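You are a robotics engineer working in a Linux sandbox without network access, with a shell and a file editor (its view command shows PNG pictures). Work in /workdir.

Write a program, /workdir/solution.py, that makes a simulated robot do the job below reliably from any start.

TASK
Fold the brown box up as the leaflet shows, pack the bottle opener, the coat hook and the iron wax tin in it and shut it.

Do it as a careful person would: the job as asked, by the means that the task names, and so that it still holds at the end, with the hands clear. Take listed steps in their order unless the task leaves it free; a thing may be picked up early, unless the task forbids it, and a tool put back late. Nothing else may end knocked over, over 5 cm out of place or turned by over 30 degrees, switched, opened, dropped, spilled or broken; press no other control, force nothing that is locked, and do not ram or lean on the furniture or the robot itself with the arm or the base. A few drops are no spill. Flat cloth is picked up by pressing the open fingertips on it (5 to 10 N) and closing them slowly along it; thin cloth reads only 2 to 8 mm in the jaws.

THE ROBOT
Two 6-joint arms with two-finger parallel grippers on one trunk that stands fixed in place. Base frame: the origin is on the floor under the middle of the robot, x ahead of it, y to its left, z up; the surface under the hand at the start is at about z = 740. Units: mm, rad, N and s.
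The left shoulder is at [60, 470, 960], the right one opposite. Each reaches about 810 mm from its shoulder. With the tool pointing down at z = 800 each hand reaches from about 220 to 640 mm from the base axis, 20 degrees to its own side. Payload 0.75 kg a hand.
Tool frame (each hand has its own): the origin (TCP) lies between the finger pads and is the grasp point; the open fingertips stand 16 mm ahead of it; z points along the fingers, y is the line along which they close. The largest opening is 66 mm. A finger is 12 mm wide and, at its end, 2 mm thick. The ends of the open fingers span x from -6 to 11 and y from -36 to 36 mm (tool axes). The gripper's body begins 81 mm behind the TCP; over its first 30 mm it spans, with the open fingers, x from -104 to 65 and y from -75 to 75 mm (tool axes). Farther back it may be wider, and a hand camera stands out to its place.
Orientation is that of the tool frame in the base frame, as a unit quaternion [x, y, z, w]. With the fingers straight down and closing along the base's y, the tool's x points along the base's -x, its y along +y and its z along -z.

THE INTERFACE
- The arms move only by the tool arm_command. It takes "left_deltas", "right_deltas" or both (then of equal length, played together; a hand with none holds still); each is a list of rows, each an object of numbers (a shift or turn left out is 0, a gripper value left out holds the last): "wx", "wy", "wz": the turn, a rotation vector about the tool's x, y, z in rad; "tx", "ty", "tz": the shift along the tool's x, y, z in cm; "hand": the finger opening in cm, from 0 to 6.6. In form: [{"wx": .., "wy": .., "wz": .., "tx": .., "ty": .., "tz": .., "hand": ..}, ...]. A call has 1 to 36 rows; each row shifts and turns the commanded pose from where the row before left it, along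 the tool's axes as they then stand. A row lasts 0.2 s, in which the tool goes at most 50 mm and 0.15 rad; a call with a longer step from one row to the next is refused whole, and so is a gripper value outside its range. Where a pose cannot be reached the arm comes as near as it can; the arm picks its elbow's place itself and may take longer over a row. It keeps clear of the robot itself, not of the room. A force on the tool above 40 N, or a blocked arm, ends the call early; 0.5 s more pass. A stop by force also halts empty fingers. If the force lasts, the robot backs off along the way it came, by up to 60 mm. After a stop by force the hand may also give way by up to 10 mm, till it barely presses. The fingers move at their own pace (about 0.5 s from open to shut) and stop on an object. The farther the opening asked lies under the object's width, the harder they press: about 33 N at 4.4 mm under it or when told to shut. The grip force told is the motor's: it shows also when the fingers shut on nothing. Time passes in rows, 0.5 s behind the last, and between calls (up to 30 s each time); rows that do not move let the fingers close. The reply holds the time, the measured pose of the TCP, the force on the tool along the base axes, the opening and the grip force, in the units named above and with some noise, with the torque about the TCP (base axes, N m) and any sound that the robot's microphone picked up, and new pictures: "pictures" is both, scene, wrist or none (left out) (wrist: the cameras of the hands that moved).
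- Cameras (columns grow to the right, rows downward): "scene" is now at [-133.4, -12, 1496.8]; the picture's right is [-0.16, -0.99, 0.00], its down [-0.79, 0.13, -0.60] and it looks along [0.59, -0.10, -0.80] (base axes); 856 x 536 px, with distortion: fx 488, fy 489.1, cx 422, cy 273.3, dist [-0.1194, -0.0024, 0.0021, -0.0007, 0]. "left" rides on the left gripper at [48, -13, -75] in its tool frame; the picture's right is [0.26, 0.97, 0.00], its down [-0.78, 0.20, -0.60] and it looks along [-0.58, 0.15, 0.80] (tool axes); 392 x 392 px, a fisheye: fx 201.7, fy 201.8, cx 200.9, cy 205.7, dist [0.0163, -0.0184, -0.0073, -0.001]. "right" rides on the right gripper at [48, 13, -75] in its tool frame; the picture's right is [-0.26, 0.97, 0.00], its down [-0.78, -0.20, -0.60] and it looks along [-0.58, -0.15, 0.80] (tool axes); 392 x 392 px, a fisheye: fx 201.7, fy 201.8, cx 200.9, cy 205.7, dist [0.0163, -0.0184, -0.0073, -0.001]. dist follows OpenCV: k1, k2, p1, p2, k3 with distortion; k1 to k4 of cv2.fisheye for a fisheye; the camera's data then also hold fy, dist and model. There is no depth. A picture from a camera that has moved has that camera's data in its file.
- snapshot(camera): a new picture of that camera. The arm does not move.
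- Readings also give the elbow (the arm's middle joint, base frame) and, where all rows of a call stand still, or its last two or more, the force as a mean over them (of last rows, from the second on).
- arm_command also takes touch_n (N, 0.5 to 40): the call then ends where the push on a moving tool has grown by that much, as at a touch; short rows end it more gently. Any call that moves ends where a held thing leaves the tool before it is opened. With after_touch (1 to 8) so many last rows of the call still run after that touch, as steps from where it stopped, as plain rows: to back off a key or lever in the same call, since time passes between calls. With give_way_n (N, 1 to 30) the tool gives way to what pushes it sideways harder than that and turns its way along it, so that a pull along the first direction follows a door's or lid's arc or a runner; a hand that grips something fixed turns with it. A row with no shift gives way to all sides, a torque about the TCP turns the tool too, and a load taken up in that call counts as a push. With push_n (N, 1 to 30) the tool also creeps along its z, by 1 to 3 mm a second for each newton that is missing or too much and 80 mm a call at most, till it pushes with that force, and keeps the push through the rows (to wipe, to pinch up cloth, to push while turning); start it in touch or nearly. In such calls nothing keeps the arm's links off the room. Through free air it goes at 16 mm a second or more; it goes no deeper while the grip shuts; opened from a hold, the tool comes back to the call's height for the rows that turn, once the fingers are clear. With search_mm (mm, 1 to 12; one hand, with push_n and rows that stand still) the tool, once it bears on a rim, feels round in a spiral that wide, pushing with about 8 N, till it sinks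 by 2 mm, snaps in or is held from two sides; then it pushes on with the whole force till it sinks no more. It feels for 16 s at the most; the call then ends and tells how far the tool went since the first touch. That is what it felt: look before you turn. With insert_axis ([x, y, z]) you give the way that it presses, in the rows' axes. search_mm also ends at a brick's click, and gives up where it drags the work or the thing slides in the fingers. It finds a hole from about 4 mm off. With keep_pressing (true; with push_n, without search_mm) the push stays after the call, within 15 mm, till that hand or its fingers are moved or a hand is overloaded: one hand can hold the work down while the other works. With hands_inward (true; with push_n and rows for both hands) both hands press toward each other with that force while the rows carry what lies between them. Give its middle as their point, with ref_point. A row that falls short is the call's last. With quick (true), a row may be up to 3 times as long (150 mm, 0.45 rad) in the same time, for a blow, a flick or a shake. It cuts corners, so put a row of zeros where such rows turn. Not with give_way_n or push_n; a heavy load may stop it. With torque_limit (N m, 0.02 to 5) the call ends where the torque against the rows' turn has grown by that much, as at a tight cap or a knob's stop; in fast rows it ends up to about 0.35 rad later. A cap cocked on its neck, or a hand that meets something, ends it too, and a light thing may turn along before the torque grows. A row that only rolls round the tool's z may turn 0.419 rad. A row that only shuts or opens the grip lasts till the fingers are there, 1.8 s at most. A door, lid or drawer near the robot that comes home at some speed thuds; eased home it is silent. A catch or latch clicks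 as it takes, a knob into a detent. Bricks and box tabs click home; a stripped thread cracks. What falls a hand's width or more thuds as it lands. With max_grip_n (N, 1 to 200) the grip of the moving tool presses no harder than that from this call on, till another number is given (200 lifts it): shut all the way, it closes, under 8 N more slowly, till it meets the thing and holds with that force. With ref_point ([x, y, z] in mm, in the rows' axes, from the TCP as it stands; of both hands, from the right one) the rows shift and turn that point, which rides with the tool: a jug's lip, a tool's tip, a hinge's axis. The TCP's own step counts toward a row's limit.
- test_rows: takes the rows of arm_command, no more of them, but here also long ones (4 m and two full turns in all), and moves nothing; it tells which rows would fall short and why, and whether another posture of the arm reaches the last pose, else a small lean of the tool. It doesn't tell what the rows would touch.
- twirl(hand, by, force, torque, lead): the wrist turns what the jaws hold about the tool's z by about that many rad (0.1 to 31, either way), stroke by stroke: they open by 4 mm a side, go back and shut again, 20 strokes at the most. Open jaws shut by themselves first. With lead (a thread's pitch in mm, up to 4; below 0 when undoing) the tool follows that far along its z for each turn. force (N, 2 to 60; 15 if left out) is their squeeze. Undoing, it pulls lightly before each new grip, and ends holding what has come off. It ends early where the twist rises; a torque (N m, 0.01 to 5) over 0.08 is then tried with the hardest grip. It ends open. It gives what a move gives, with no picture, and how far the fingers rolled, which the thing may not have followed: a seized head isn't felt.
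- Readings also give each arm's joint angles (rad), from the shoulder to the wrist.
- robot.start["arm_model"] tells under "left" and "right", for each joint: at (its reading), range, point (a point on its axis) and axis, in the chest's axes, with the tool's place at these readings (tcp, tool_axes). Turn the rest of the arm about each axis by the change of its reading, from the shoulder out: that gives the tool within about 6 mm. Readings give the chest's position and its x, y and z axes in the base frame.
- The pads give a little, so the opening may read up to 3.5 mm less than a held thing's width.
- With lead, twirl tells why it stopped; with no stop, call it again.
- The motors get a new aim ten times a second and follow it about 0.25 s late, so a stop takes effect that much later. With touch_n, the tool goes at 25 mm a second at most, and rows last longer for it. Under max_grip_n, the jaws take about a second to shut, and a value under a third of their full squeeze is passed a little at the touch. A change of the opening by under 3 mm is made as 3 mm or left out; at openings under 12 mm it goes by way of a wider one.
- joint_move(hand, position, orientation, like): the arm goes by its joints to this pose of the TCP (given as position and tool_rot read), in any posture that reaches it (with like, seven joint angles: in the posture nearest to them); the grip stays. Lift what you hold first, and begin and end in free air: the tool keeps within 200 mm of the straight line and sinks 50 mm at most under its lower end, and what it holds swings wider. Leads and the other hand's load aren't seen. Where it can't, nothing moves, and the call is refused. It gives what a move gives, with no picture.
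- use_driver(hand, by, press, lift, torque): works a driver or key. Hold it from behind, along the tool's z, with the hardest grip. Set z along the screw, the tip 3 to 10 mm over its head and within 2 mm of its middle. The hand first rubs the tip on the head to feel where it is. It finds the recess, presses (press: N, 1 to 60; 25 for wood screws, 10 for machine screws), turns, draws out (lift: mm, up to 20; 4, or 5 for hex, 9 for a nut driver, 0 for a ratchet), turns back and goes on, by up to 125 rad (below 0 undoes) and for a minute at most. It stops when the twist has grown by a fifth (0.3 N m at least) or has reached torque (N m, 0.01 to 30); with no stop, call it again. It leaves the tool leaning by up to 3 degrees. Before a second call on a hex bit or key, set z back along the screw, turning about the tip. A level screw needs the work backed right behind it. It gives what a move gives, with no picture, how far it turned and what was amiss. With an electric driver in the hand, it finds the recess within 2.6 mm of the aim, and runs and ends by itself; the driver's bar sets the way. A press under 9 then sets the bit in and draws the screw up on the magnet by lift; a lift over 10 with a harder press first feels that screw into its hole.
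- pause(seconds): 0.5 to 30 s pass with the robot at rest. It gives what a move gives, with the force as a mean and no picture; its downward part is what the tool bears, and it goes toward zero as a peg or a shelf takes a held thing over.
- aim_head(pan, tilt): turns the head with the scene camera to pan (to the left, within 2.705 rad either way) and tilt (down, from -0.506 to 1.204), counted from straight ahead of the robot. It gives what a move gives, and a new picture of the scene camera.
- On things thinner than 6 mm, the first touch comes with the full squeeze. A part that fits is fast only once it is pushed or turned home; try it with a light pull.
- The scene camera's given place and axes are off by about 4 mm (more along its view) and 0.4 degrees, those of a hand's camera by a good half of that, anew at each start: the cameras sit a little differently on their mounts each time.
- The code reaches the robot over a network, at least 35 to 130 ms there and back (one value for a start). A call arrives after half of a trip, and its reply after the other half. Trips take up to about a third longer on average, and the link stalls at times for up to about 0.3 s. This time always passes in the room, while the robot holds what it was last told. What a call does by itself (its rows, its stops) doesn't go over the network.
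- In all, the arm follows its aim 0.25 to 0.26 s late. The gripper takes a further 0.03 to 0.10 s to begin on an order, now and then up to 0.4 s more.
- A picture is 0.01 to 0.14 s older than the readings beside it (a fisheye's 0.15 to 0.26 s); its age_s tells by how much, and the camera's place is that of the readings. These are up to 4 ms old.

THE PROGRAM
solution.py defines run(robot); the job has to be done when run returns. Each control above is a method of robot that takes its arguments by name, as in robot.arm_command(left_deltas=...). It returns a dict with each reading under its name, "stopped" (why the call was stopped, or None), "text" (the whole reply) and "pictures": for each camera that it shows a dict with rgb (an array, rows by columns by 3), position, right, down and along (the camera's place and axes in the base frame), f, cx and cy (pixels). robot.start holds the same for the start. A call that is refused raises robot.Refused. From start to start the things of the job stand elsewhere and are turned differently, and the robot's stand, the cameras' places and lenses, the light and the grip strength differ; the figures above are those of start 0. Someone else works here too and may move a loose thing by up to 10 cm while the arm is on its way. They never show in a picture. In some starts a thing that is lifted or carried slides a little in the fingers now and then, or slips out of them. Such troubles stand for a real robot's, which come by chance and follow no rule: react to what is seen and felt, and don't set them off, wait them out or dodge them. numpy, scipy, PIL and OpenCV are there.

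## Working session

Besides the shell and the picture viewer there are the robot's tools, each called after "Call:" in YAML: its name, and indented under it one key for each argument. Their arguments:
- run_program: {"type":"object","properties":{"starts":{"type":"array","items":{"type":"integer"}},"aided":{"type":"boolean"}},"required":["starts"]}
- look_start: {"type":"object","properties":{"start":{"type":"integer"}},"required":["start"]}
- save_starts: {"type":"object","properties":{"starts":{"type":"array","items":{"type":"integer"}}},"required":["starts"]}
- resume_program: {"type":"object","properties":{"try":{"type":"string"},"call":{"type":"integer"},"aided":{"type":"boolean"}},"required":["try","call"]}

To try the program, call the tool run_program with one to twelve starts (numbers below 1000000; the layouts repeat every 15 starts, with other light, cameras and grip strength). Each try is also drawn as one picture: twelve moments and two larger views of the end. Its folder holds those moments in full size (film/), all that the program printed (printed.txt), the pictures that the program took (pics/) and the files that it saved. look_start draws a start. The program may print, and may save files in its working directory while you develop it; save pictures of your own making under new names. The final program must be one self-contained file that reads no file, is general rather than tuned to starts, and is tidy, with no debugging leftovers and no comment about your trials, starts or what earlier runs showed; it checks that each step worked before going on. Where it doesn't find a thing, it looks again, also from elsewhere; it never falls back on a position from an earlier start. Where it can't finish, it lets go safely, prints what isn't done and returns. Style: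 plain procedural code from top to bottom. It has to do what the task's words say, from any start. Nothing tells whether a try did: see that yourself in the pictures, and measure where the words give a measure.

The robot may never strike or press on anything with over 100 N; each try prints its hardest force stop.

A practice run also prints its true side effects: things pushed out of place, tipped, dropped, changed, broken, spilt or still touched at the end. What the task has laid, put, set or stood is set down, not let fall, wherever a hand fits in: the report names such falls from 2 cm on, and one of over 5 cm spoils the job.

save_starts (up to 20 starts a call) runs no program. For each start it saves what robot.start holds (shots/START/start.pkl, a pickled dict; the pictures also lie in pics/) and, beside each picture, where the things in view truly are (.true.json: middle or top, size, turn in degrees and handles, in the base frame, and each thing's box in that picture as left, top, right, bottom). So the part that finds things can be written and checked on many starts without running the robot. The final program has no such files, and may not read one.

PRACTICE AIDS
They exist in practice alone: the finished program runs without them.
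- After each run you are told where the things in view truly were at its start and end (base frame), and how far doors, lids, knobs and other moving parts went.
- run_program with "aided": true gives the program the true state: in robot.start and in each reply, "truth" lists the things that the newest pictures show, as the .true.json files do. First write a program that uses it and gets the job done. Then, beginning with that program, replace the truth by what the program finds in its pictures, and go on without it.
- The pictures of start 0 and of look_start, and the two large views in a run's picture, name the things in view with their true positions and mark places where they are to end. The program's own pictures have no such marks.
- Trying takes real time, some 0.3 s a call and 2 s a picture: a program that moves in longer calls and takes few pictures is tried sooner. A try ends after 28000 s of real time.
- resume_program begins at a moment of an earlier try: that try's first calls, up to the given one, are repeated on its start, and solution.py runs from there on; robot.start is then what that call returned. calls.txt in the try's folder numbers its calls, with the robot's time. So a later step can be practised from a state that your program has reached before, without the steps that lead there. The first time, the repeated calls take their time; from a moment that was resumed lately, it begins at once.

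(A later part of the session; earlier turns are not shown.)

```bash
cd /workdir; cat src/a_head.py src/b_arm.py src/c_box.py
```

```text
"""Fold the brown mailer box as its leaflet shows, pack the three things in it and shut it.

Lengths are in mm and angles in degrees, but joint angles in rad. The box's frame has its origin on the
table under the middle of the floor; u runs along the front wall, away from the robot, and v toward the lid.
"""
from types import SimpleNamespace

import cv2
import numpy as np
from scipy.ndimage import map_coordinates
from scipy.spatial.transform import Rotation

TABLE = 740.0
CARD = 3.0
DOWN = np.diag([-1.0, 1.0, -1.0])

job = SimpleNamespace()
box = SimpleNamespace()
left = SimpleNamespace(name="left", side=1)
right = SimpleNamespace(name="right", side=-1)


class Trouble(Exception):
    """A step did not work."""


class Stopped(Trouble):
    """The robot ended a move early."""


# ---------------------------------------------------------------- geometry

def vec(*numbers):
    return np.array(numbers, float)


def spin(axis, rad):
    c, s = np.cos(rad), np.sin(rad)
    i, j = (axis + 1) % 3, (axis + 2) % 3
    turn = np.eye(3)
    turn[i, i] = turn[j, j] = c
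    turn[j, i], turn[i, j] = s, -s
    return turn


def about_x(degrees):
    return spin(0, np.radians(degrees))


def about_y(degrees):
    return spin(1, np.radians(degrees))


def about_z(degrees):
    return spin(2, np.radians(degrees))


def turned(degrees):
    """The rotation with this rotation vector."""
    return cv2.Rodrigues(np.radians(np.asarray(degrees, float)))[0]


def turn_between(axes, other):
    """The rotation vector (rad) from one orientation to another, in the first one's axes."""
    return Rotation.from_matrix(axes.T @ other).as_rotvec()


def blend(axes, other, part):
    return axes @ cv2.Rodrigues(part * turn_between(axes, other))[0]


def leaning(turn, to_x=0.0, to_y=0.0):
    """Fingers down and turned about the vertical, then the hand's top leant toward y and toward x."""
    return about_y(to_x) @ about_x(-to_y) @ about_z(turn) @ DOWN


# ---------------------------------------------------------------- the arms

ELBOW = vec(59.55, 0, 300)
UPPER_ARM, FOREARM, WRIST = np.linalg.norm(ELBOW), 300.0, 200.0
KINK = np.arctan2(ELBOW[0], ELBOW[2])
TOOL_AXES = np.array([[0.0, 0, 1], [0, 1, 0], [-1, 0, 0]])
REACH = 597.0
STIFFNESS = vec(60, 265, 227, 15, 40, 10) * 1000     # N mm / rad
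OPEN = 66.0
# An arm's errors: six joint zeros, the shoulder's place and lean, its camera's place and turn.
ERROR_SPREAD = vec(1, 0.8, 0.8, 3, 3, 3, 4, 4, 3, 0.3, 0.3, 1.5, 1.5, 1.5, 0.25, 0.25, 0.25)


def press(newtons):
    return vec(0, 0, -newtons)


def shoulder(arm):
    return vec(60, 470 * arm.side, 960)


def chain(q):
    """From the shoulder: the tool's place and axes, and a point and the axis of each joint."""
    waist = spin(2, q[0])
    upper = waist @ spin(1, q[1])
    fore = upper @ spin(1, q[2] - np.pi / 2)
    rolled = fore @ spin(0, q[3])
    hand = rolled @ spin(1, q[4]) @ spin(0, q[5])
    elbow = upper @ ELBOW
    wrist = elbow + FOREARM * fore[:, 0]
    points = np.array([np.zeros(3), np.zeros(3), elbow, wrist, wrist, wrist])
    axes = np.array([waist[:, 2], waist[:, 1], waist[:, 1], fore[:, 0], rolled[:, 1], hand[:, 0]])
    return wrist + WRIST * hand[:, 0], hand @ TOOL_AXES, points, axes


def unchain(place, axes):
    """The joint angles for a tool's pose given from the shoulder."""
    wrist = place - WRIST * axes[:, 2]
    span = min(np.linalg.norm(wrist), UPPER_ARM + FOREARM - 0.01)
    waist = np.arctan2(wrist[1], wrist[0])
    elbow = KINK + np.arccos((span ** 2 - UPPER_ARM ** 2 - FOREARM ** 2) / (2 * UPPER_ARM * FOREARM))
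    lift = (np.arctan2(np.hypot(wrist[0], wrist[1]), wrist[2]) - KINK
            - np.arccos((span ** 2 + UPPER_ARM ** 2 - FOREARM ** 2) / (2 * UPPER_ARM * span)))
    m = (spin(2, waist) @ spin(1, lift + elbow - np.pi / 2)).T @ axes @ TOOL_AXES.T
    return vec(waist, lift, elbow, np.arctan2(m[1, 0], -m[2, 0]), np.arccos(np.clip(m[0, 0], -1, 1)),
               np.arctan2(m[0, 1], m[0, 2]))


def told_pose(arm, q):
    """The tool's pose as the robot reckons it."""
    place, axes = chain(q)[:2]
    return place + shoulder(arm), axes


def true_pose(arm, q):
    place, axes = chain(q + np.radians(arm.error[:6]))[:2]
    lean = turned([*arm.error[9:11], 0])
    return shoulder(arm) + arm.error[6:9] + lean @ place, lean @ axes


def joints_for(arm, place, axes):
    """The joint readings at which the tool truly has this pose, or None if the arm cannot take it."""
    lean = turned([*arm.error[9:11], 0])
    place, axes = lean.T @ (place - shoulder(arm) - arm.error[6:9]), lean.T @ axes
    q = unchain(place, axes) - np.radians(arm.error[:6])
    if np.linalg.norm(place - WRIST * axes[:, 2]) > REACH or abs(q[3]) > 2.2 or not 0.12 < q[4] < 2.15 or abs(q[5]) > 2.98:
        return None
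    return q


def read_joints(arm):
    axes = Rotation.from_quat(job.reply[arm.name + "_tool_rot"]).as_matrix()
    return unchain(job.reply[arm.name + "_position"] - shoulder(arm), axes)


def read_gap(arm):
    return job.reply[arm.name + "_finger_gap"]


def fingertip(finger, gap):
    """In the tool's frame, the inner edge of a finger's end (finger -1 or 1) or the point between them (0)."""
    return vec(2.5, finger * gap / 2, 16)


def read_tip(arm, finger):
    place, axes = true_pose(arm, read_joints(arm))
    return place + axes @ fingertip(finger, read_gap(arm))


def tip_drop(axes):
    """How far the lowest corner of a leaning finger's end lies under its middle."""
    return 5.5 * abs(axes[2, 0]) + 2 * abs(axes[2, 1])


def tip_height(arm, q, finger, gap):
    place, axes = true_pose(arm, q)
    return (place + axes @ fingertip(finger, gap))[2] - tip_drop(axes) - TABLE


def home(arm):
    """Take the arm to its resting pose, from which its commanded pose is known."""
    place = vec(330, 400 * arm.side, 1000)
    job.reply = job.robot.joint_move(hand=arm.name, position=place.tolist(), orientation=[0, 1, 0, 0])
    arm.command = place, DOWN
    arm.q = arm.aim = unchain(place - shoulder(arm), DOWN)
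    arm.way, arm.trim, arm.push = np.zeros(6), np.zeros(3), np.zeros(3)
    arm.gap = read_gap(arm)


def softness(q, way, push, tip):
    """How far beyond q the joints' command has to lie: for the arm's weight, its friction and the push."""
    place, axes, points, joint_axes = chain(q)
    torque = lambda at, force: np.cross(joint_axes, at - points) @ force
    load = (torque(place - 108 * axes[:, 2], press(1)) + torque(points[3], press(0.56))
            + torque(points[2], press(0.94)) * vec(0, 1, 0, 0, 0, 0)) / 1000
    sag = vec(0, -1.7, -1.8, 0, 1.7, 0) - vec(0, 21.4, 19.5, 88, 62, 0) * load
    play = vec(5.7, 2.5, 6.3, 2, 1.3, 5) + vec(0, 11.2, 2.9, 0, 0, 0) * np.abs(load)
    return (sag + play * way) / 1000 + torque(place + axes @ tip, push) / STIFFNESS


def rows_to(arm, q, push, tip):
    """Rows that bring the soft joints to q while the tool's point `tip` presses with the force `push`."""
    place, axes = chain(q)[:2]
    aim = unchain(place + arm.trim, axes)
    arm.way = np.clip(arm.way + (aim - arm.aim) / 0.0007, -1, 1)
    arm.q, arm.aim, arm.push = q, aim, push
    begin, end = arm.command, told_pose(arm, aim + softness(aim, arm.way, push, tip))
    count = 1 + int(max(np.linalg.norm(end[0] - begin[0]) / 49, np.linalg.norm(turn_between(begin[1], end[1])) / 0.147))
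    rows = []
    for part in np.arange(1, count + 1) / count:
        place, axes = begin[0] + part * (end[0] - begin[0]), blend(begin[1], end[1], part)
        step = *turn_between(arm.command[1], axes), *(arm.command[1].T @ (place - arm.command[0]) / 10)
        rows.append(dict(zip(("wx", "wy", "wz", "tx", "ty", "tz"), map(float, step))))
        arm.command = place, axes
    return rows


def note(reply):
    job.reply = reply
    job.clicks += reply["text"].count("click")


def wait(seconds):
    note(job.robot.pause(seconds=seconds))


def send(arm, rows, **options):
    for first in range(0, len(rows), 36):
        note(job.robot.arm_command(**{arm.name + "_deltas": rows[first:first + 36]}, **options))
        if "left the tool" in (job.reply["stopped"] or "") and len(rows) - first <= 36:
            # Something slid out from between the fingers. That cut the call short and reset both arms' commands.
            for each in (left, right):
                note(job.robot.joint_move(hand=each.name, position=each.command[0].tolist(),
                                          orientation=Rotation.from_matrix(each.command[1]).as_quat().tolist()))
            note(job.robot.arm_command(**{arm.name + "_deltas": [dict(hand=float(arm.gap) / 10), {}]}))
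        if job.reply["stopped"] or "measured one" in job.reply["text"] or "out of reach" in job.reply["text"]:
            raise Stopped(f"the {arm.name} arm was stopped on its way")


def send_both(left_rows, right_rows):
    count = max(len(left_rows), len(right_rows))
    send(left, (left_rows + [{}] * count)[:count], right_deltas=(right_rows + [{}] * count)[:count])


def learn_trim(arm):
    """After a move through free air: make up for a part of what the hand fell short."""
    short = chain(arm.q)[0] - chain(read_joints(arm))[0]
    arm.trim = arm.trim + 0.4 * np.clip(short, -3, 3)


def plan(arm, stops, finger=0, pace=10.0):
    """Rows that lead a fingertip in straight lines, `pace` mm to the row, through stops that give any of
    its place `at`, the tool's `axes`, the `gap` and the force `push`."""
    place, axes = true_pose(arm, arm.q)
    now = dict(at=place + axes @ fingertip(finger, arm.gap), axes=axes, gap=arm.gap, push=arm.push)
    poses = []
    for stop in stops:
        goal = {**now, **stop}
        count = 1 + int(max(np.linalg.norm(goal["at"] - now["at"]) / pace, abs(goal["gap"] - now["gap"]) / max(pace, 3.01),
                            np.linalg.norm(turn_between(now["axes"], goal["axes"])) / min(0.125, 0.014 * pace)))
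        for part in np.arange(1, count + 1) / count:
            at, gap, push = (now[key] + part * (goal[key] - now[key]) for key in ("at", "gap", "push"))
            axes = blend(now["axes"], goal["axes"], part)
            q = joints_for(arm, at - axes @ fingertip(finger, gap), axes)
            if q is None:
                raise Trouble(f"the {arm.name} hand cannot reach {at.round()}")
            poses.append((q, push, gap))
        now = goal
    rows, sent_gap = [], arm.gap
    for q, push, gap in poses:
        rows += rows_to(arm, q, push, fingertip(finger, gap))
    # The fingers are quicker than the arm, so they get their orders one row later.
    if now["gap"] != arm.gap:
        rows.append({})
    for row, (_, _, gap) in zip(rows[-len(poses):], poses):
        if gap != sent_gap and (min(abs(gap - now["gap"]), abs(gap - sent_gap)) >= 3 or gap == now["gap"]):
            row["hand"], sent_gap = float(gap) / 10, gap
    arm.gap = now["gap"]
    return rows


def move(arm, *stops, finger=0, pace=10.0, **options):
    send(arm, plan(arm, stops, finger, pace), **options)


def swing(arm, at, axes, gap=None, finger=0):
    """Go through free air by the joints."""
    gap = arm.gap if gap is None else gap
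    begin, end = arm.q, joints_for(arm, at - axes @ fingertip(finger, gap), axes)
    if end is None:
        raise Trouble(f"the {arm.name} hand cannot reach {at.round()}")
    poses = [chain(begin + part * (end - begin))[:2] for part in np.linspace(0, 1, 11)]
    count = 1 + int(10 * max(max(np.linalg.norm(b[0] - a[0]) / 42, np.linalg.norm(turn_between(a[1], b[1])) / 0.135)
                             for a, b in zip(poses, poses[1:])))
    rows = []
    for part in [*np.arange(1, count) / count, 1 - 0.3 / count, 1]:
        rows += rows_to(arm, begin + part * (end - begin), np.zeros(3), np.zeros(3))
    if gap != arm.gap:
        rows[0]["hand"], arm.gap = float(gap) / 10, gap
    send(arm, rows)
    learn_trim(arm)


def least_lean(arm, poses, least=0):
    """The least lean toward the arm's own side at which it reaches all of poses(lean), each (fingertips' place, axes)."""
    for lean in range(least, 42, 2):
        if all(joints_for(arm, at - axes @ fingertip(0, 0) + vec(3, -5 * arm.side, 0), axes) is not None
               for at, axes in poses(lean * arm.side)):
            return lean * arm.side
    raise Trouble(f"the box is out of the {arm.name} hand's reach")


def rise(arm, by, **stop):
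    place, axes = true_pose(arm, arm.q)
    move(arm, dict(at=place + axes @ fingertip(0, 0) - by * axes[:, 2], push=np.zeros(3), **stop), pace=30)


def park(arm):
    at = vec(330, 400 * arm.side, 984)
    if np.linalg.norm(read_tip(arm, 0) - at) > 40:
        swing(arm, at, DOWN, OPEN)


def withdraw():
    """Let go of everything, draw both hands back and take them to their resting poses."""
    for arm in (right, left):
        height = job.reply[arm.name + "_position"][2] - TABLE
        back = [dict(tz=-2.5)] * int(np.clip((170 - height) / 25, 0, 5))
        note(job.robot.arm_command(**{arm.name + "_deltas": [dict(hand=min(read_gap(arm) + 24, OPEN) / 10), {}, {}] + back}))
    for arm in (right, left):
        home(arm)

# ---------------------------------------------------------------- the box

HALF_LENGTH, HALF_WIDTH, WALL = 91.5, 76.6, 49.0
EAR_CREASE, WING_CREASE = 73.3, 87.0
LID_CREASE, FLAP_CREASE, TOP_CREASE, INNER_CREASE = 125.5, 268.5, -125.6, -132.4
SIDE_END, INNER_END, WING_END, FLAP_END = 140.0, -177.7, 126.8, 307.7


def make_panels():
    """For each panel: its parent, a point on its crease and the way across it, and its outline on the flat blank."""
    def both_halves(points):
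        return points + [(-u, v) for u, v in points[::-1]]

    panels = {
        "floor": (None, None, None, both_halves([(HALF_LENGTH, -HALF_WIDTH), (HALF_LENGTH, HALF_WIDTH)])),
        "front": ("floor", (0, -HALF_WIDTH), (0, -1), both_halves([(HALF_LENGTH, TOP_CREASE), (HALF_LENGTH, -HALF_WIDTH)])),
        "top": ("front", (0, TOP_CREASE), (0, -1), both_halves([(88, INNER_CREASE), (88, TOP_CREASE)])),
        "inner": ("top", (0, INNER_CREASE), (0, -1),
                  both_halves([(31.5, INNER_END), (33, -180.5), (67, -180.5), (68.5, INNER_END), (86, INNER_END), (88, INNER_CREASE)])),
        "back": ("floor", (0, HALF_WIDTH), (0, 1), both_halves([(HALF_LENGTH, HALF_WIDTH), (HALF_LENGTH, LID_CREASE)])),
        "lid": ("back", (0, LID_CREASE), (0, 1), both_halves([(WING_CREASE, LID_CREASE), (WING_CREASE, FLAP_CREASE)])),
        "flap": ("lid", (0, FLAP_CREASE), (0, 1), both_halves([(81, FLAP_CREASE), (70, FLAP_END)])),
    }
    for name, s in (("near", -1), ("far", 1)):
        side = [(HALF_LENGTH, -EAR_CREASE), (SIDE_END, -EAR_CREASE), (SIDE_END, EAR_CREASE), (HALF_LENGTH, EAR_CREASE)]
        ear = [(94.7, EAR_CREASE), (137.8, EAR_CREASE), (137.8, 110.5), (127.3, 130.3), (94.7, 130.3)]
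        wing = [(WING_CREASE, 130), (105, 141.7), (118, 158.5), (WING_END, 177), (WING_END, 246.7), (WING_CREASE, 260)]
        panels[name] = "floor", (s * HALF_LENGTH, 0), (s, 0), [(s * u, v) for u, v in side]
        panels[name + " wing"] = "lid", (s * WING_CREASE, 0), (s, 0), [(s * u, v) for u, v in wing]
        for end, t in (("front", -1), ("back", 1)):
            panels[f"{name} {end} ear"] = name, (0, t * EAR_CREASE), (0, t), [(s * u, t * v) for u, v in ear]
    return panels


def make_rims():
    """Points along the panels' outlines: the panel's number, the point, the way along, and whether it is a corner."""
    rows = []
    for number, (*_, outline) in enumerate(PANELS.values()):
        corners = np.array(outline, float)
        for a, b in zip(corners, np.roll(corners, -1, 0)):
            length = np.linalg.norm(b - a)
            for s in [0, *np.linspace(3, length - 3, max(0, int(length / 4) - 1))]:
                rows.append((number, *(a + (b - a) * s / length), *((b - a) / length), s == 0))
    rows = np.array(rows)
    return rows[:, 0].astype(int), rows[:, 1:3], rows[:, 3:5], rows[:, 5] > 0


PANELS = make_panels()
NUMBER = {name: number for number, name in enumerate(PANELS)}
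RIM_PANEL, RIM_POINT, RIM_WAY, RIM_CORNER = make_rims()


def panel_frames(folds):
    """Axes and origins that take the flat blank's points to where its panels stand."""
    axes, origins = [about_z(box.pose[2])], [vec(box.pose[0], box.pose[1], TABLE)]
    for (parent, crease, across, _), fold in zip(list(PANELS.values())[1:], folds[1:]):
        pivot, turn = vec(*crease, CARD / 2), turned(fold * vec(across[1], -across[0], 0))
        origins.append(origins[NUMBER[parent]] + axes[NUMBER[parent]] @ (pivot - turn @ pivot))
        axes.append(axes[NUMBER[parent]] @ turn)
    return np.array(axes), np.array(origins)


def rim_points():
    """The outlines' points on the card's outer and inner face, and their ways, in the base frame."""
    axes, origins = panel_frames(box.folds)
    axes = axes[RIM_PANEL]
    outer = origins[RIM_PANEL] + np.einsum("nij,nj->ni", axes[:, :, :2], RIM_POINT)
    return np.stack([outer, outer + CARD * axes[:, :, 2]]), np.einsum("nij,nj->ni", axes[:, :, :2], RIM_WAY)


def on_box(u, v, z):
    return vec(box.pose[0], box.pose[1], TABLE) + about_z(box.pose[2]) @ vec(u, v, z)


def box_axes(turn, to_u=0.0, to_v=0.0):
    return about_z(box.pose[2]) @ leaning(turn, to_u, to_v)


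def on_panel(name, u, v, off, folds):
    """Where a point of the flat blank lies, `off` mm off the card's outer face, with these creases folded anew."""
    axes, origins = panel_frames([folds.get(panel, fold) for panel, fold in zip(PANELS, box.folds)])
    return origins[NUMBER[name]] + axes[NUMBER[name]] @ vec(u, v, -off)


def fold_of(name):
    return box.folds[NUMBER[name]]


def set_folds(folds):
    for name, fold in folds.items():
        box.folds[NUMBER[name]] = fold
```

```bash
cd /workdir; cat src/d_see.py src/e_prep.py
```

```text
# ---------------------------------------------------------------- seeing

SCENE_SPREAD = vec(5, 5, 8, 0.5, 0.5, 0.5)


def make_view(picture, arm=None):
    """A picture with its camera, and maps of where it shows card and where the blue table."""
    smooth = cv2.GaussianBlur(picture["rgb"].astype(np.float32), (0, 0), 0.6)
    tone = (smooth[..., 0] - smooth[..., 2]) / (smooth[..., 0] + smooth[..., 2] + 20)
    bright = smooth.mean(2)
    return SimpleNamespace(
        arm=arm, q=read_joints(arm) if arm else None, rgb=smooth, tone=tone, bright=bright, card=(tone > 0.06) & (bright > 50),
        table=tone < -0.06 + 0.085 * np.clip((bright - 70) / 70, 0, 1),
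        place=np.array(picture["position"], float), axes=np.array([picture[k] for k in ("right", "down", "along")], float).T,
        focal=vec(picture["f"], picture["fy"]), middle=vec(picture["cx"], picture["cy"]), lens=picture["dist"])


def snapshot(arm=None):
    name = arm.name if arm else "scene"
    return make_view(job.robot.snapshot(camera=name)["pictures"][name], arm)


def look_from(arm, at, axes):
    swing(arm, at, axes, OPEN)
    wait(0.5)
    return snapshot(arm)


def camera(view):
    """Where the view's camera truly was."""
    place, axes, error = view.place, view.axes, job.scene_error
    if view.arm:
        (told_place, told_axes), (tool_place, tool_axes) = told_pose(view.arm, view.q), true_pose(view.arm, view.q)
        turn = tool_axes @ told_axes.T
        place, axes, error = tool_place + turn @ (place - told_place), turn @ axes, view.arm.error[11:]
    return place + axes @ error[:3], axes @ turned(error[3:])


def project(view, points):
    place, axes = camera(view)
    local, k = (points - place) @ axes, view.lens
    if view.arm:
        radius = np.linalg.norm(local[..., :2], axis=-1, keepdims=True) + 1e-9
        angle = np.minimum(np.arctan2(radius, local[..., 2:]), 1.3)
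        flat = local[..., :2] / radius * angle * np.polyval([k[3], k[2], k[1], k[0], 1], angle ** 2)
    else:
        x, y = local[..., 0] / local[..., 2], local[..., 1] / local[..., 2]
        r2 = np.minimum(x * x + y * y, 2.0)
        gain = np.polyval([k[4], k[1], k[0], 1], r2)
        flat = np.stack([x * gain + 2 * k[2] * x * y + k[3] * (r2 + 2 * x * x),
                         y * gain + 2 * k[3] * x * y + k[2] * (r2 + 2 * y * y)], -1)
    return flat * view.focal + view.middle


def sample(image, pixels, order=0):
    return map_coordinates(image.astype(np.float32, copy=False), [pixels[..., 1], pixels[..., 0]], order=order)


def silhouette(view):
    """The part of the picture that the box should cover."""
    mask, pixels = np.zeros(view.tone.shape, np.uint8), project(view, rim_points()[0])
    for number in range(len(PANELS)):
        outer, inner = np.round(16 * pixels[:, RIM_PANEL == number]).astype(np.int32)
        for face in (outer, inner, (outer + inner) // 2):
            cv2.fillPoly(mask, [face.copy()], 1, shift=4)
    return mask


def match_rims(view, reach):
    """Where the box's silhouette meets the table, within `reach` pixels of where it should:
    the outline's points (face and number), the pixels found and the ways out of the box."""
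    points, ways = rim_points()
    pixels = project(view, points)
    along = project(view, points[0] + ways) - pixels[0]
    out = along[:, ::-1] * vec(1, -1) / (np.linalg.norm(along, axis=1, keepdims=True) + 1e-9)
    mask, middle = silhouette(view), pixels.mean(0)
    clear = 2.5 + np.abs(((pixels[1] - middle) * out).sum(1, keepdims=True))
    ahead, behind = sample(mask, middle + clear * out), sample(mask, middle - clear * out)
    number = np.nonzero((ahead != behind) & ~RIM_CORNER & (np.linalg.norm(along, axis=1) > 0.15))[0]
    out = (out * (behind - ahead)[:, None])[number]
    face = (((pixels[1] - pixels[0])[number] * out).sum(1) > 0).astype(int)
    steps = np.arange(-reach - 3, reach + 3.1, 0.5)
    line = pixels[face, number][:, None] + steps[:, None] * out[:, None]
    tone = sample(view.tone, line, 1)
    fall, steps = tone[:, 4:-6] - tone[:, 6:-4], steps[5:-5]
    edge = (tone[:, :-10] > 0.05) & (tone[:, :-10] - tone[:, 10:] > 0.09) & (sample(view.table, line[:, 10:]) > 0)
    best = np.argmax(edge * fall * (1 - 0.5 * np.abs(steps) / (reach + 1)), 1)
    rows = np.nonzero((best > 0) & (best < len(steps) - 1))[0]
    before, peak, after = (fall[rows, best[rows] + k] for k in (-1, 0, 1))
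    shift = steps[best[rows]] + 0.5 * np.clip(0.5 * (before - after) / np.minimum(before - 2 * peak + after, -1e-6), -1, 1)
    return (face[rows], number[rows]), pixels[face, number][rows] + shift[:, None] * out[rows], out[rows]


def fit(views, unknowns, reaches, touches=()):
    """Adjust the unknowns, each (array, index, spread), till the box's silhouette fits the views and the
    touches, each (arm, joints, finger, gap), lie on the card. Gives the number of outline points that fit."""
    spread = vec(*(unknown[2] for unknown in unknowns))
    change = np.zeros(len(unknowns))

    def misses():
        points = rim_points()[0]
        return np.concatenate([[tip_height(*touch) - CARD for touch in touches]] +
                              [((project(view, points[which]) - found) * out).sum(1)
                               for view, (which, found, out) in zip(views, matches)])

    for reach in reaches:
        matches = [match_rims(view, reach) for view in views]
        miss, slopes = misses(), []
        for array, index, _ in unknowns:
            array[index] += 0.01
            slopes.append((misses() - miss) / 0.01)
            array[index] -= 0.01
        slopes, step, scale = np.array(slopes), np.zeros(len(unknowns)), 0.2 + 0.15 * reach
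        for _ in range(4):
            weight = 1 / (scale ** 2 + (miss + step @ slopes) ** 2) / 6
            weight[:len(touches)] = 8
            weighted = slopes * weight
            step = -np.linalg.solve(weighted @ slopes.T + np.diag(spread ** -2), weighted @ miss + change / spread ** 2)
        change += step
        for (array, index, _), by in zip(unknowns, step):
            array[index] += by
    return int((np.abs(misses()) < 0.8).sum())


def unknown(array, spreads):
    return [(array, index, spread) for index, spread in enumerate(spreads)]


def from_above(view, image, step, height, area):
    """The picture laid on a level area (least and most x, least and most y), with rows along x, and each cell's place."""
    x, y = np.meshgrid(np.arange(*area[:2], step), np.arange(*area[2:], step), indexing="ij")
    places = np.stack([x, y, np.full(x.shape, height)], -1)
    return sample(image, project(view, places), 1), places


def around(place, by):
    return place[0] - by, place[0] + by, place[1] - by, place[1] + by


def search_box(view):
    """Try the box's silhouette, turned every way, all over the table in the head's picture."""
    step, size, guess = 4.0, 81, box.pose[:2].copy()
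    likeness, places = from_above(view, view.card.astype(np.float32) - view.table, step, TABLE, (60, 820, -560, 700))
    likeness = cv2.copyMakeBorder(likeness, size, size - 1, size, size - 1, cv2.BORDER_CONSTANT)
    matches = []
    for turn in range(-75, 76, 3):
        box.pose[:] = *guess, turn
        shape = from_above(view, silhouette(view), step, TABLE, around(guess - 0.01, step * size - 0.1))[0]
        margin = cv2.dilate(shape, np.ones((9, 9), np.uint8)) - shape
        score = cv2.matchTemplate(likeness, shape - margin, cv2.TM_CCORR) / (shape.sum() + margin.sum())
        matches.append((score.max(), *places[np.unravel_index(score.argmax(), score.shape)][:2], turn))
    box.pose[:] = max(matches)[1:]


def scan_fold(views, name):
    """Take the angle of a crease at which the box's silhouette covers the most card and the least table."""
    scores = []
    for angle in range(0, 121, 4):
        set_folds({name: angle})
        masks = [silhouette(view) > 0 for view in views]
        scores.append(sum(view.card[mask].sum() - view.table[mask].sum() for view, mask in zip(views, masks)))
    set_folds({name: 4 * np.argmax(scores)})


def locate(*arms, folds=()):
    """Measure anew, from the head and these hands, where the box stands and how far the named creases are folded."""
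    wait(0.5)
    views, before = [snapshot()] + [snapshot(arm) for arm in arms], box.folds.copy()
    for most_table in (0.05, 0.15):
        count = fit(views, unknown(box.pose, (10, 10, 5)), (14, 9, 6, 4, 3, 2))
        if folds:
            for name in folds:
                scan_fold(views, name)
            count = fit(views, unknown(box.pose, (5, 5, 3)) + [(box.folds, NUMBER[name], 5) for name in folds], (5, 4, 3, 2))
        mask = silhouette(views[0]) > 0
        dev("seen", count, f"{views[0].table[mask].mean():.3f} {views[0].card[mask].mean():.2f}", box.pose, *(f"{name}:{fold_of(name):.1f}" for name in folds))
        keep("seen", (views, box.pose, box.folds))
        if views[0].table[mask].mean() < most_table and views[0].card[mask].mean() > 0.25:
            return views
        box.folds[:] = before
        search_box(views[0])
    raise Trouble("the box is not to be seen")


# ---------------------------------------------------------------- getting ready

# Poses over the blank for the left hand (mirrored for the right): x, y, height, turn, lean toward x and y.
SURVEY = [(340, 160, 120, 80, 0, 8), (400, 110, 100, 20, -18, 20), (330, 40, 80, -40, 15, 10), (400, 200, 90, -90, 12, -10),
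          (390, 60, 120, -140, -15, 26), (350, 130, 70, -190, 0, 0), (420, 150, 60, -100, -25, 6)]


def touch_card(arm, at, axes, finger):
    """Feel for the card with one fingertip."""
    swing(arm, at + vec(0, 0, 40), axes, OPEN, finger)
    move(arm, dict(at=at + vec(0, 0, 12)), finger=finger)
    learn_trim(arm)
    for height in range(8, -14, -2):
        move(arm, dict(at=at + vec(0, 0, height)), finger=finger, pace=1.5)
        if read_tip(arm, finger)[2] - at[2] - height > 3:
            touch = arm, read_joints(arm), finger, read_gap(arm)
            rise(arm, 50)
            return touch
    raise Trouble(f"the {arm.name} hand does not feel the blank")


def check_unmoved():
    before = box.pose.copy()
    locate()
    if np.abs(box.pose - before).max() > 8:
        raise Trouble("the blank has been moved")


def survey(arm):
    """Learn where the hand truly is, from its camera's views of the flat blank and a touch."""
    arm.error[:] = 0
    views = locate()
    for x, y, height, turn, to_x, to_y in SURVEY:
        at = vec(x, y if arm is left else 90 - 0.7 * y, TABLE + height)
        pose = lambda lean: [(at, leaning(turn * arm.side, to_x, lean))]
        views.append(look_from(arm, *pose(least_lean(arm, pose, to_y))[0]))
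    rise(arm, 40)
    check_unmoved()
    unknowns = unknown(arm.error, ERROR_SPREAD)
    if arm is left:
        unknowns += unknown(box.pose, (10, 10, 3)) + unknown(job.scene_error, SCENE_SPREAD)
    fit(views, unknowns, (30, 30, 22, 15, 10, 6, 4, 3, 2))
    at = on_box(-50, 50 if arm is left else -150, CARD)
    pose = lambda lean: [(at, box_axes(-90 * arm.side, 8, lean))]
    touch = touch_card(arm, *pose(least_lean(arm, pose))[0], arm.side)
    park(arm)
    dev("touch", f"{tip_height(*touch):.1f}")
    count = fit(views, unknowns, (4, 3, 2, 2), [touch])
    dev("survey", f"{tip_height(*touch):.1f}", arm.error, box.pose, count)
    keep("survey_" + arm.name, (views, touch))
    check_unmoved()
    if count < 400:
        raise Trouble(f"the {arm.name} hand's pictures do not fit the blank")


def hold_down(arm, u, v, turn, least, force=18, height=CARD, poses=()):
    """Press the fingertips on card that lies level. Gives their places for these further poses of the box."""
    way = [vec(x, y, TABLE) + about_z(yaw) @ vec(u, v, height) for x, y, yaw in (box.pose, *poses)]
    axes = leaning(turn, 0, least_lean(arm, lambda lean: [(at, leaning(turn, 0, lean)) for at in way], least))
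    way = [at + vec(0, 0, tip_drop(axes)) for at in way]
    swing(arm, way[0] + vec(0, 0, 90), axes, 4.0)
    move(arm, dict(at=way[0] + vec(0, 0, 12)), pace=20)
    learn_trim(arm)
    move(arm, dict(at=way[0]), dict(push=press(force)), pace=4)
    return way


def let_up(arm):
    move(arm, dict(at=read_tip(arm, 0) + vec(0, 0, 4), push=press(0)))
    rise(arm, 90)


def drag_blank(x, y):
    """Press both hands on the flat blank, and slide it."""
    poses = np.linspace(box.pose, (x, y, 0), 35)[1:]
    park(right)
    ways = hold_down(left, 0, 150, 90, 0, 10, poses=poses), hold_down(right, 0, -150, -90, 10, 10, poses=poses)
    send_both(*(plan(arm, [dict(at=at, push=press(10) + 3 * (at - before) / np.linalg.norm(at - before))
                           for before, at in zip(way, way[1:])], pace=40) for arm, way in zip((left, right), ways)))
    box.pose[:] = x, y, 0
    let_up(right)
    park(right)
    let_up(left)


def carry_box(x, y):
    """Take the box by its near side, and slide it."""
    def grip(fold):
        return dict(at=on_panel("near", -HALF_LENGTH - 26, 0, -CARD / 2, dict(near=fold)), axes=box_axes(-90))

    begin = grip(fold_of("near"))
    park(right)
    swing(left, begin["at"] + vec(0, 0, 75), begin["axes"], 30.0)
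    move(left, begin, pace=20)
    learn_trim(left)
    move(left, dict(gap=0.0), max_grip_n=15)
    box.pose[:] = x, y, 0
    move(left, grip(90), pace=12)
    move(left, dict(gap=24.0))
    rise(left, 75)


def place_box(x, y, slack=12):
    """See that the box stands square at this place."""
    for _ in range(4):
        if np.linalg.norm(box.pose[:2] - (x, y)) < slack and abs(box.pose[2]) < slack / 3.5:
            return
        if fold_of("near") < 65:
            drag_blank(x, y)
        else:
            carry_box(x, y)
        locate(left)
    raise Trouble("the box does not slide to its place")
```

```bash
cd /workdir; cat src/f_fold.py src/g_shut.py src/i_run.py
```

```text
# ---------------------------------------------------------------- folding

def curl(arm, name, along, inset, stage):
    """Pin the flat card `inset` mm inside a crease with one finger, take the edge beyond the crease with the other
    one and roll the hand: stage 0 lifts a flat panel, 1 bends it further, 2 squeezes it right over, 3 lays it flat."""
    _, crease, (du, dv), _ = PANELS[name]
    pin, turn, roll = -(du + dv), -90 * abs(du), (44, 46, 43, 34)[stage] + 10 * (name == "top")
    at = on_box(crease[0] - inset * du + along * abs(dv), crease[1] - inset * dv + along * abs(du), CARD)
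    inward = about_z(box.pose[2]) @ vec(-du, -dv, 0) * 2

    def rolled(angle, lean):
        return turned(about_z(box.pose[2]) @ vec(dv, -du, 0) * angle) @ box_axes(turn, -abs(lean * dv), lean * abs(du))

    lean = least_lean(arm, lambda lean: [(at - rolled(angle, lean) @ vec(0, 33 * pin, 0), rolled(angle, lean)) for angle in (-7.5, roll)])
    at[2] += 5.5 * np.sin(np.radians(abs(lean)))
    swing(arm, at + vec(0, 0, 85) - 3 * inward, rolled(5, lean), OPEN, pin)
    move(arm, dict(at=at + vec(0, 0, 8) - 3 * inward, axes=rolled(-2.5, lean)), finger=pin, pace=20)
    learn_trim(arm)
    move(arm, dict(at=at + vec(0, 0, 4)), finger=pin, pace=4)
    move(arm, dict(at=at), dict(push=press(17)), finger=pin, pace=4)
    if stage == 0:
        # Roll the outer finger down onto the table, then back till it has just left it.
        angle, lowest = -2.5, np.inf
        while angle > -7 and read_tip(arm, -pin)[2] < lowest - 0.45:
            angle, lowest = angle - 1, read_tip(arm, -pin)[2]
            move(arm, dict(at=at, axes=rolled(angle, lean)), finger=pin)
        while angle < 0 and read_tip(arm, -pin)[2] < lowest + 0.25:
            angle, lowest = angle + 0.5, min(lowest, read_tip(arm, -pin)[2])
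            move(arm, dict(at=at, axes=rolled(angle, lean)), finger=pin)
        dev("level", angle, read_tip(arm, -pin)[2] - lowest)
    move(arm, dict(push=press(17) + inward), finger=pin)
    if stage == 3:
        move(arm, *(dict(at=at, axes=rolled(angle, lean), gap=gap) for angle, gap in ((14, 60), (29, 52), (34, 41), (31, 29), (17, 21))),
             finger=pin, pace=4, max_grip_n=15)
    else:
        send(arm, [dict(hand=(inset + 18) / 10), {}, {}], max_grip_n=(9, 6, 6)[stage])
    for angle in ((10, 20, 30, roll), (roll / 2, roll), (roll / 2, roll), ())[stage]:
        arm.gap = read_gap(arm)
        move(arm, dict(at=at, axes=rolled(angle, lean), push=press(17 - angle / 15) + inward), finger=pin, pace=(2.5, 3, 4)[stage])
        if stage == 0 and read_gap(arm) < inset + 26:
            break
    while stage == 2 and read_gap(arm) > 10.5:
        before = arm.gap = read_gap(arm)
        gap = max(before - 9, 7.5)
        move(arm, dict(at=at, axes=rolled(min(roll, 40 + gap / 2.5), lean), gap=gap), finger=pin, max_grip_n=10)
        if read_gap(arm) > before - 2:
            break
    wait((1, 4, 8, 1.5)[stage])
    dev("held")
    arm.gap = read_gap(arm)
    move(arm, dict(at=at, push=press(7)), dict(gap=OPEN), dict(axes=rolled(roll / 2, lean), at=at + vec(0, 0, 8), push=press(0)), finger=pin, pace=7)
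    rise(arm, 90)


def fold_over(name, along, length, goal, place):
    """With the box at this place, curl a panel in strokes till it stays folded by `goal` degrees."""
    for _ in range(9):
        locate(left, folds=[name])
        fold = fold_of(name)
        if fold >= goal:
            return
        place_box(*place, 28 if fold > 4 else 14)
        stage = int(fold > 5) + int(fold > 24 and goal > 50) + int(fold > 62 and goal > 85)
        inset = min(60 - length * np.cos(np.radians(max(fold - 6, 0))), 22 if stage else 12)
        curl(left, name, along, length + 6 if stage == 3 else inset, stage)
    raise Trouble(f"the {name} panel does not stay folded")


def fold_ear(s, t, furthest):
    """Take an ear between the fingers, turn it in far beyond square and let it set."""
    side = "far" if s > 0 else "near"
    name = f"{side} {'back' if t > 0 else 'front'} ear"
    tilt, rest = max(fold_of(side), 87), 0.63 * (furthest - 14)
    if fold_of(name) >= rest:
        return

    def pose(angle, tilt, lean):
        at = on_panel(name, s * (HALF_LENGTH + 30), t * (EAR_CREASE + 42), -CARD / 2, {name: angle, side: tilt})
        return at, box_axes(s * t * (angle - 90), 0, lean)

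    def reached(angle, tilt):
        return dict(zip(("at", "axes"), pose(angle, tilt, least_lean(left, lambda lean: [pose(angle, tilt, lean)]))))

    begin = reached(fold_of(name), fold_of(side))
    way = [reached(angle, tilt) for angle in np.linspace(fold_of(name), furthest, 11)]
    swing(left, begin["at"] - 60 * begin["axes"][:, 2], begin["axes"], 30.0)
    move(left, begin, pace=20)
    learn_trim(left)
    move(left, dict(gap=7.0), max_grip_n=10)
    move(left, *way, pace=9)
    move(left, dict(gap=0.0))
    wait(7)
    dev("ear", read_gap(left))
    caught = read_gap(left) > 1.2
    move(left, dict(gap=7.0))
    move(left, *(reached(angle, tilt) for angle in np.linspace(furthest, rest, 6)[1:]), pace=9)
    move(left, dict(gap=20.0))
    rise(left, 60)
    if not caught:
        raise Trouble(f"the {name} was missed")
    set_folds({name: rest})


def reach_in(arm, at, axes, gap, finger, back):
    """Bring a fingertip down beside its place, `back` mm (box axes) from it, and then to it."""
    before = at + about_z(box.pose[2]) @ vec(*back)
    swing(arm, before + vec(0, 0, 85), axes, gap, finger)
    move(arm, dict(at=before + vec(0, 0, 8)), finger=finger, pace=20)
    learn_trim(arm)
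    move(arm, dict(at=before), dict(at=at), finger=finger, pace=4)


def roll_front():
    """Push the front wall upright with one finger, roll the inner wall over the ears with the other and squeeze them together."""
    lean = least_lean(right, lambda lean: [(on_box(0, 12 - HALF_WIDTH, 15), box_axes(0, lean, 0))])
    angles = np.linspace(np.clip(fold_of("front") - 8, 12, 70), 86, 6)
    pushes = [on_panel("front", 0, -HALF_WIDTH - 40, 0, dict(front=angle)) for angle in angles]
    reach_in(right, pushes[0], box_axes(0, 0, -45), OPEN, -1, (0, -34, 0))
    for at, angle in zip(pushes[1:], angles[1:]):
        move(right, dict(at=at, push=-2.2 * box_axes(0, 0, angle)[:, 2]), finger=-1, pace=5)
    # The inner finger's way round the inner crease, as (v, height), the height of the outer one and the press.
    for v, height, outer, force in ((-42, 78, 41, 0), (-42, 62, 39, 1), (-42, 50, 26, 4), (-43, 41, 18, 5), (-45, 30, 12, 5),
                                    (-45, 17, 7, 5), (-45, 4, 2, 5), (-54, 4, 3, 3)):
        span = vec(v + HALF_WIDTH + 2.5, height - outer)
        roll = np.degrees(np.arctan2(span[1], span[0]))
        move(right, dict(at=on_box(0, -HALF_WIDTH - 2.5, outer), axes=box_axes(0, lean * (1 - roll / 45), -roll), gap=np.linalg.norm(span),
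                         push=press(force) + about_z(box.pose[2]) @ vec(0, 1.5, 0) * (force > 0)), finger=-1, pace=4, max_grip_n=20)
    move(right, dict(gap=4), max_grip_n=40)
    # Rocking the hand walks the tabs over the floor to their slots.
    for roll in (7, 12, 0) * 5:
        right.gap = read_gap(right)
        move(right, dict(at=on_box(0, -HALF_WIDTH - 2.5, 3), axes=box_axes(0, lean, -roll), push=press(2)), finger=-1, pace=4)
        if read_gap(right) < 9.5:
            break
    wait(2)
    dev("held")
    right.gap = read_gap(right)
    move(right, dict(gap=min(right.gap + 18, OPEN)))
    rise(right, 80)


def fold_sides():
    fold_over("near", 10, 48.5, 74, (392, 190))
    fold_over("far", 10, 48.5, 74, (365, 215))


def fold_ears():
    locate(left, folds=["near", "far"])
    place_box(372, 115)
    for s in (1, -1):
        hold_down(right, -45 * s, -168, -90, 30)
        fold_ear(s, -1, 118)
        fold_ear(s, 1, 118)
        let_up(right)
    park(right)


def crease_front():
    fold_over("top", 5, 52, 78, (365, 170))
    fold_over("front", 5, 51, 14, (365, 170))


def lock_front():
    locate(left, folds=["front"])
    place_box(368, 100)
    hold_down(left, 0, 42, 90, 30)
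    job.clicks = 0
    DEV.quiet, DEV.all = False, True
    roll_front()
    DEV.quiet, DEV.all = True, False
    park(right)
    let_up(left)
    if not job.clicks:
        raise Trouble("the front wall's tabs did not click home")
    set_folds({"front": 90, "top": 83, "inner": 97, "near": 89, "far": 89, "near front ear": 90, "far front ear": 90})


def set_back_ears():
    """The rear wall can only rise past ears that stay square by themselves."""
    locate(left)
    place_box(365, 95)
    park(left)
    hold_down(right, 0, -73, -90, 40, 12, 52)
    fold_ear(1, 1, 162)
    fold_ear(-1, 1, 162)
    let_up(right)
    park(right)


def crease_lid():
    # The flap is only half folded: its spring is what keeps the lid shut.
    fold_over("flap", 0, 39.2, 30, (385, 70))
    fold_over("near wing", 212, 39.8, 89, (385, 70))
    fold_over("far wing", 212, 39.8, 89, (367, 55))



def raise_lid():
    """Take the lid by its flap and lift it till the back wall stands."""
    def grip(lift):
        folds = dict(back=0.72 * lift, lid=0.28 * lift, flap=min(max(fold_of("flap"), 55), 138 - lift))
        return dict(at=on_panel("flap", 0, FLAP_CREASE + 18, -CARD / 2, folds), push=vec(0, 0, lift / 50),
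                    axes=box_axes(0, 0, 90 - lift - folds["flap"]) @ about_y(-12))

    locate(left)
    place_box(365, 90)
    park(left)
    hold_down(right, 0, 18, -90, 36, 15)
    begin, way = grip(0), [grip(lift) for lift in range(10, 101, 10)]
    swing(left, begin["at"] - 70 * begin["axes"][:, 2], begin["axes"], 30.0)
    move(left, begin, pace=20)
    learn_trim(left)
    move(left, dict(gap=0.0), max_grip_n=15)
    move(left, *way, pace=12)
    wait(6)
    dev("held")
    move(left, *way[:3:-1], pace=12)
    move(left, dict(gap=30.0, push=press(0)))
    rise(left, 70)
    park(left)
    let_up(right)
    park(right)
    set_folds(dict(back=40))
    locate(folds=["back"])
    if fold_of("back") < 25:
        raise Trouble("the rear wall does not stay up")


def shut_lid():
    """The left hand backs the rear wall and tips the lid over; the right one steadies the box, then tucks the flap in."""
    locate(folds=["back", "lid"])
    place_box(*PACKING_PLACE)
    park(left)
    forward = about_z(box.pose[2]) @ vec(0, -1, 0)
    DEV.quiet = False
    reach_in(right, on_box(0, -HALF_WIDTH - 6, 38), box_axes(-90, 0, -40), 50.0, 0, (0, -12, 0))
    swing(left, on_box(0, 280, 170), box_axes(0, 0, 70), OPEN, 1)
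    move(left, dict(at=on_box(0, 270, 35)), dict(at=on_box(0, 220, 35)), finger=1, pace=25)
    learn_trim(left)
    heel = on_box(0, HALF_WIDTH + 2, 35)
    for v in (160, 120, 100):
        move(left, dict(at=on_box(0, v, 35)), finger=1, pace=8)
    move(left, dict(at=heel, push=2.5 * forward), finger=1, pace=8)
    for roll in (62, 54, 46, 38):
        move(left, dict(at=heel, axes=box_axes(0, 0, roll), push=1.5 * forward + press(1.5)), finger=1, pace=4)
    move(left, dict(push=press(1.5)), finger=1)
    move(right, dict(at=on_box(0, -118, 41)), dict(at=on_box(0, -118, 125)), dict(at=on_box(0, -85, 128)), pace=15)
    learn_trim(right)
    for lid, flap in ((63, 60), (63, 75), (63, 90), (64, 102), (67, 107), (70, 108), (73, 108), (76, 107), (79, 104), (82, 100)):
        folds = dict(back=90, lid=lid, flap=flap)
        at, force = on_panel("flap", 0, FLAP_CREASE + 22, 4.2, folds), 0.062 * (flap - 50)
        inward = (on_panel("flap", 0, FLAP_CREASE + 22, 3.2, folds) - at) * force
        send_both(plan(left, [dict(at=heel, axes=box_axes(0, 0, 38 - (lid - 63) / 1.15), push=press(1.5) + (0.5 + force) * forward)], 1, 4),
                  plan(right, [dict(at=vec(*at[:2], max(at[2] - 3.5, TABLE + 58)), push=inward)], 0, 6))
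    move(left, dict(push=press(1.5) + forward), finger=1)
    move(right, dict(at=on_box(0, -90, 62), push=press(0)), dict(at=on_box(0, -90, 95)), dict(at=on_box(0, -52, 95)), pace=15)
    move(right, dict(at=on_box(0, -52, 56)), dict(push=press(8)), pace=4)
    move(left, dict(at=heel + vec(0, 0, 8) - 10 * forward, push=press(0)), finger=1)
    rise(left, 90)
    park(left)
    wait(8)
    let_up(right)
    park(right)
    set_folds(dict(back=88, lid=93, flap=86))
    wait(5)
    locate(folds=["lid"])
    if fold_of("lid") < 84:
        set_folds(dict(back=48, lid=52, flap=55))
        raise Trouble("the lid does not stay shut")


# ---------------------------------------------------------------- the job

def get_ready():
    for arm in (left, right):
        home(arm)
    note(job.robot.aim_head(pan=0.05, tilt=0.98))
    search_box(snapshot())


STEPS = [("finding the blank", get_ready), ("gauging the left hand", lambda: survey(left)), ("gauging the right hand", lambda: survey(right)),
         ("folding the sides", fold_sides), ("folding the ears", fold_ears), ("creasing the front wall", crease_front),
         ("locking the front wall", lock_front), ("setting the rear ears", set_back_ears), ("folding the flap and wings", crease_lid),
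         ("raising the rear wall", raise_lid), ("packing the things", pack_things), ("shutting the lid", shut_lid)]


def work(first):
    for number, (what, step) in list(enumerate(STEPS))[first:]:
        if what == DEV.stop: return
        for _ in range(4):
            try:
                step()
                break
            except (Trouble, job.robot.Refused) as trouble:
                print(f"Trouble in {what}: {trouble}")
                dev("where", [f'{f.name}:{f.lineno}' for f in traceback.extract_tb(trouble.__traceback__)][1:])
                withdraw()
        else:
            print("Not done:", ", ".join(what for what, _ in STEPS[number:]))
            return
        mark(str(number + 1))
    print("The box is folded, packed and shut.")
```

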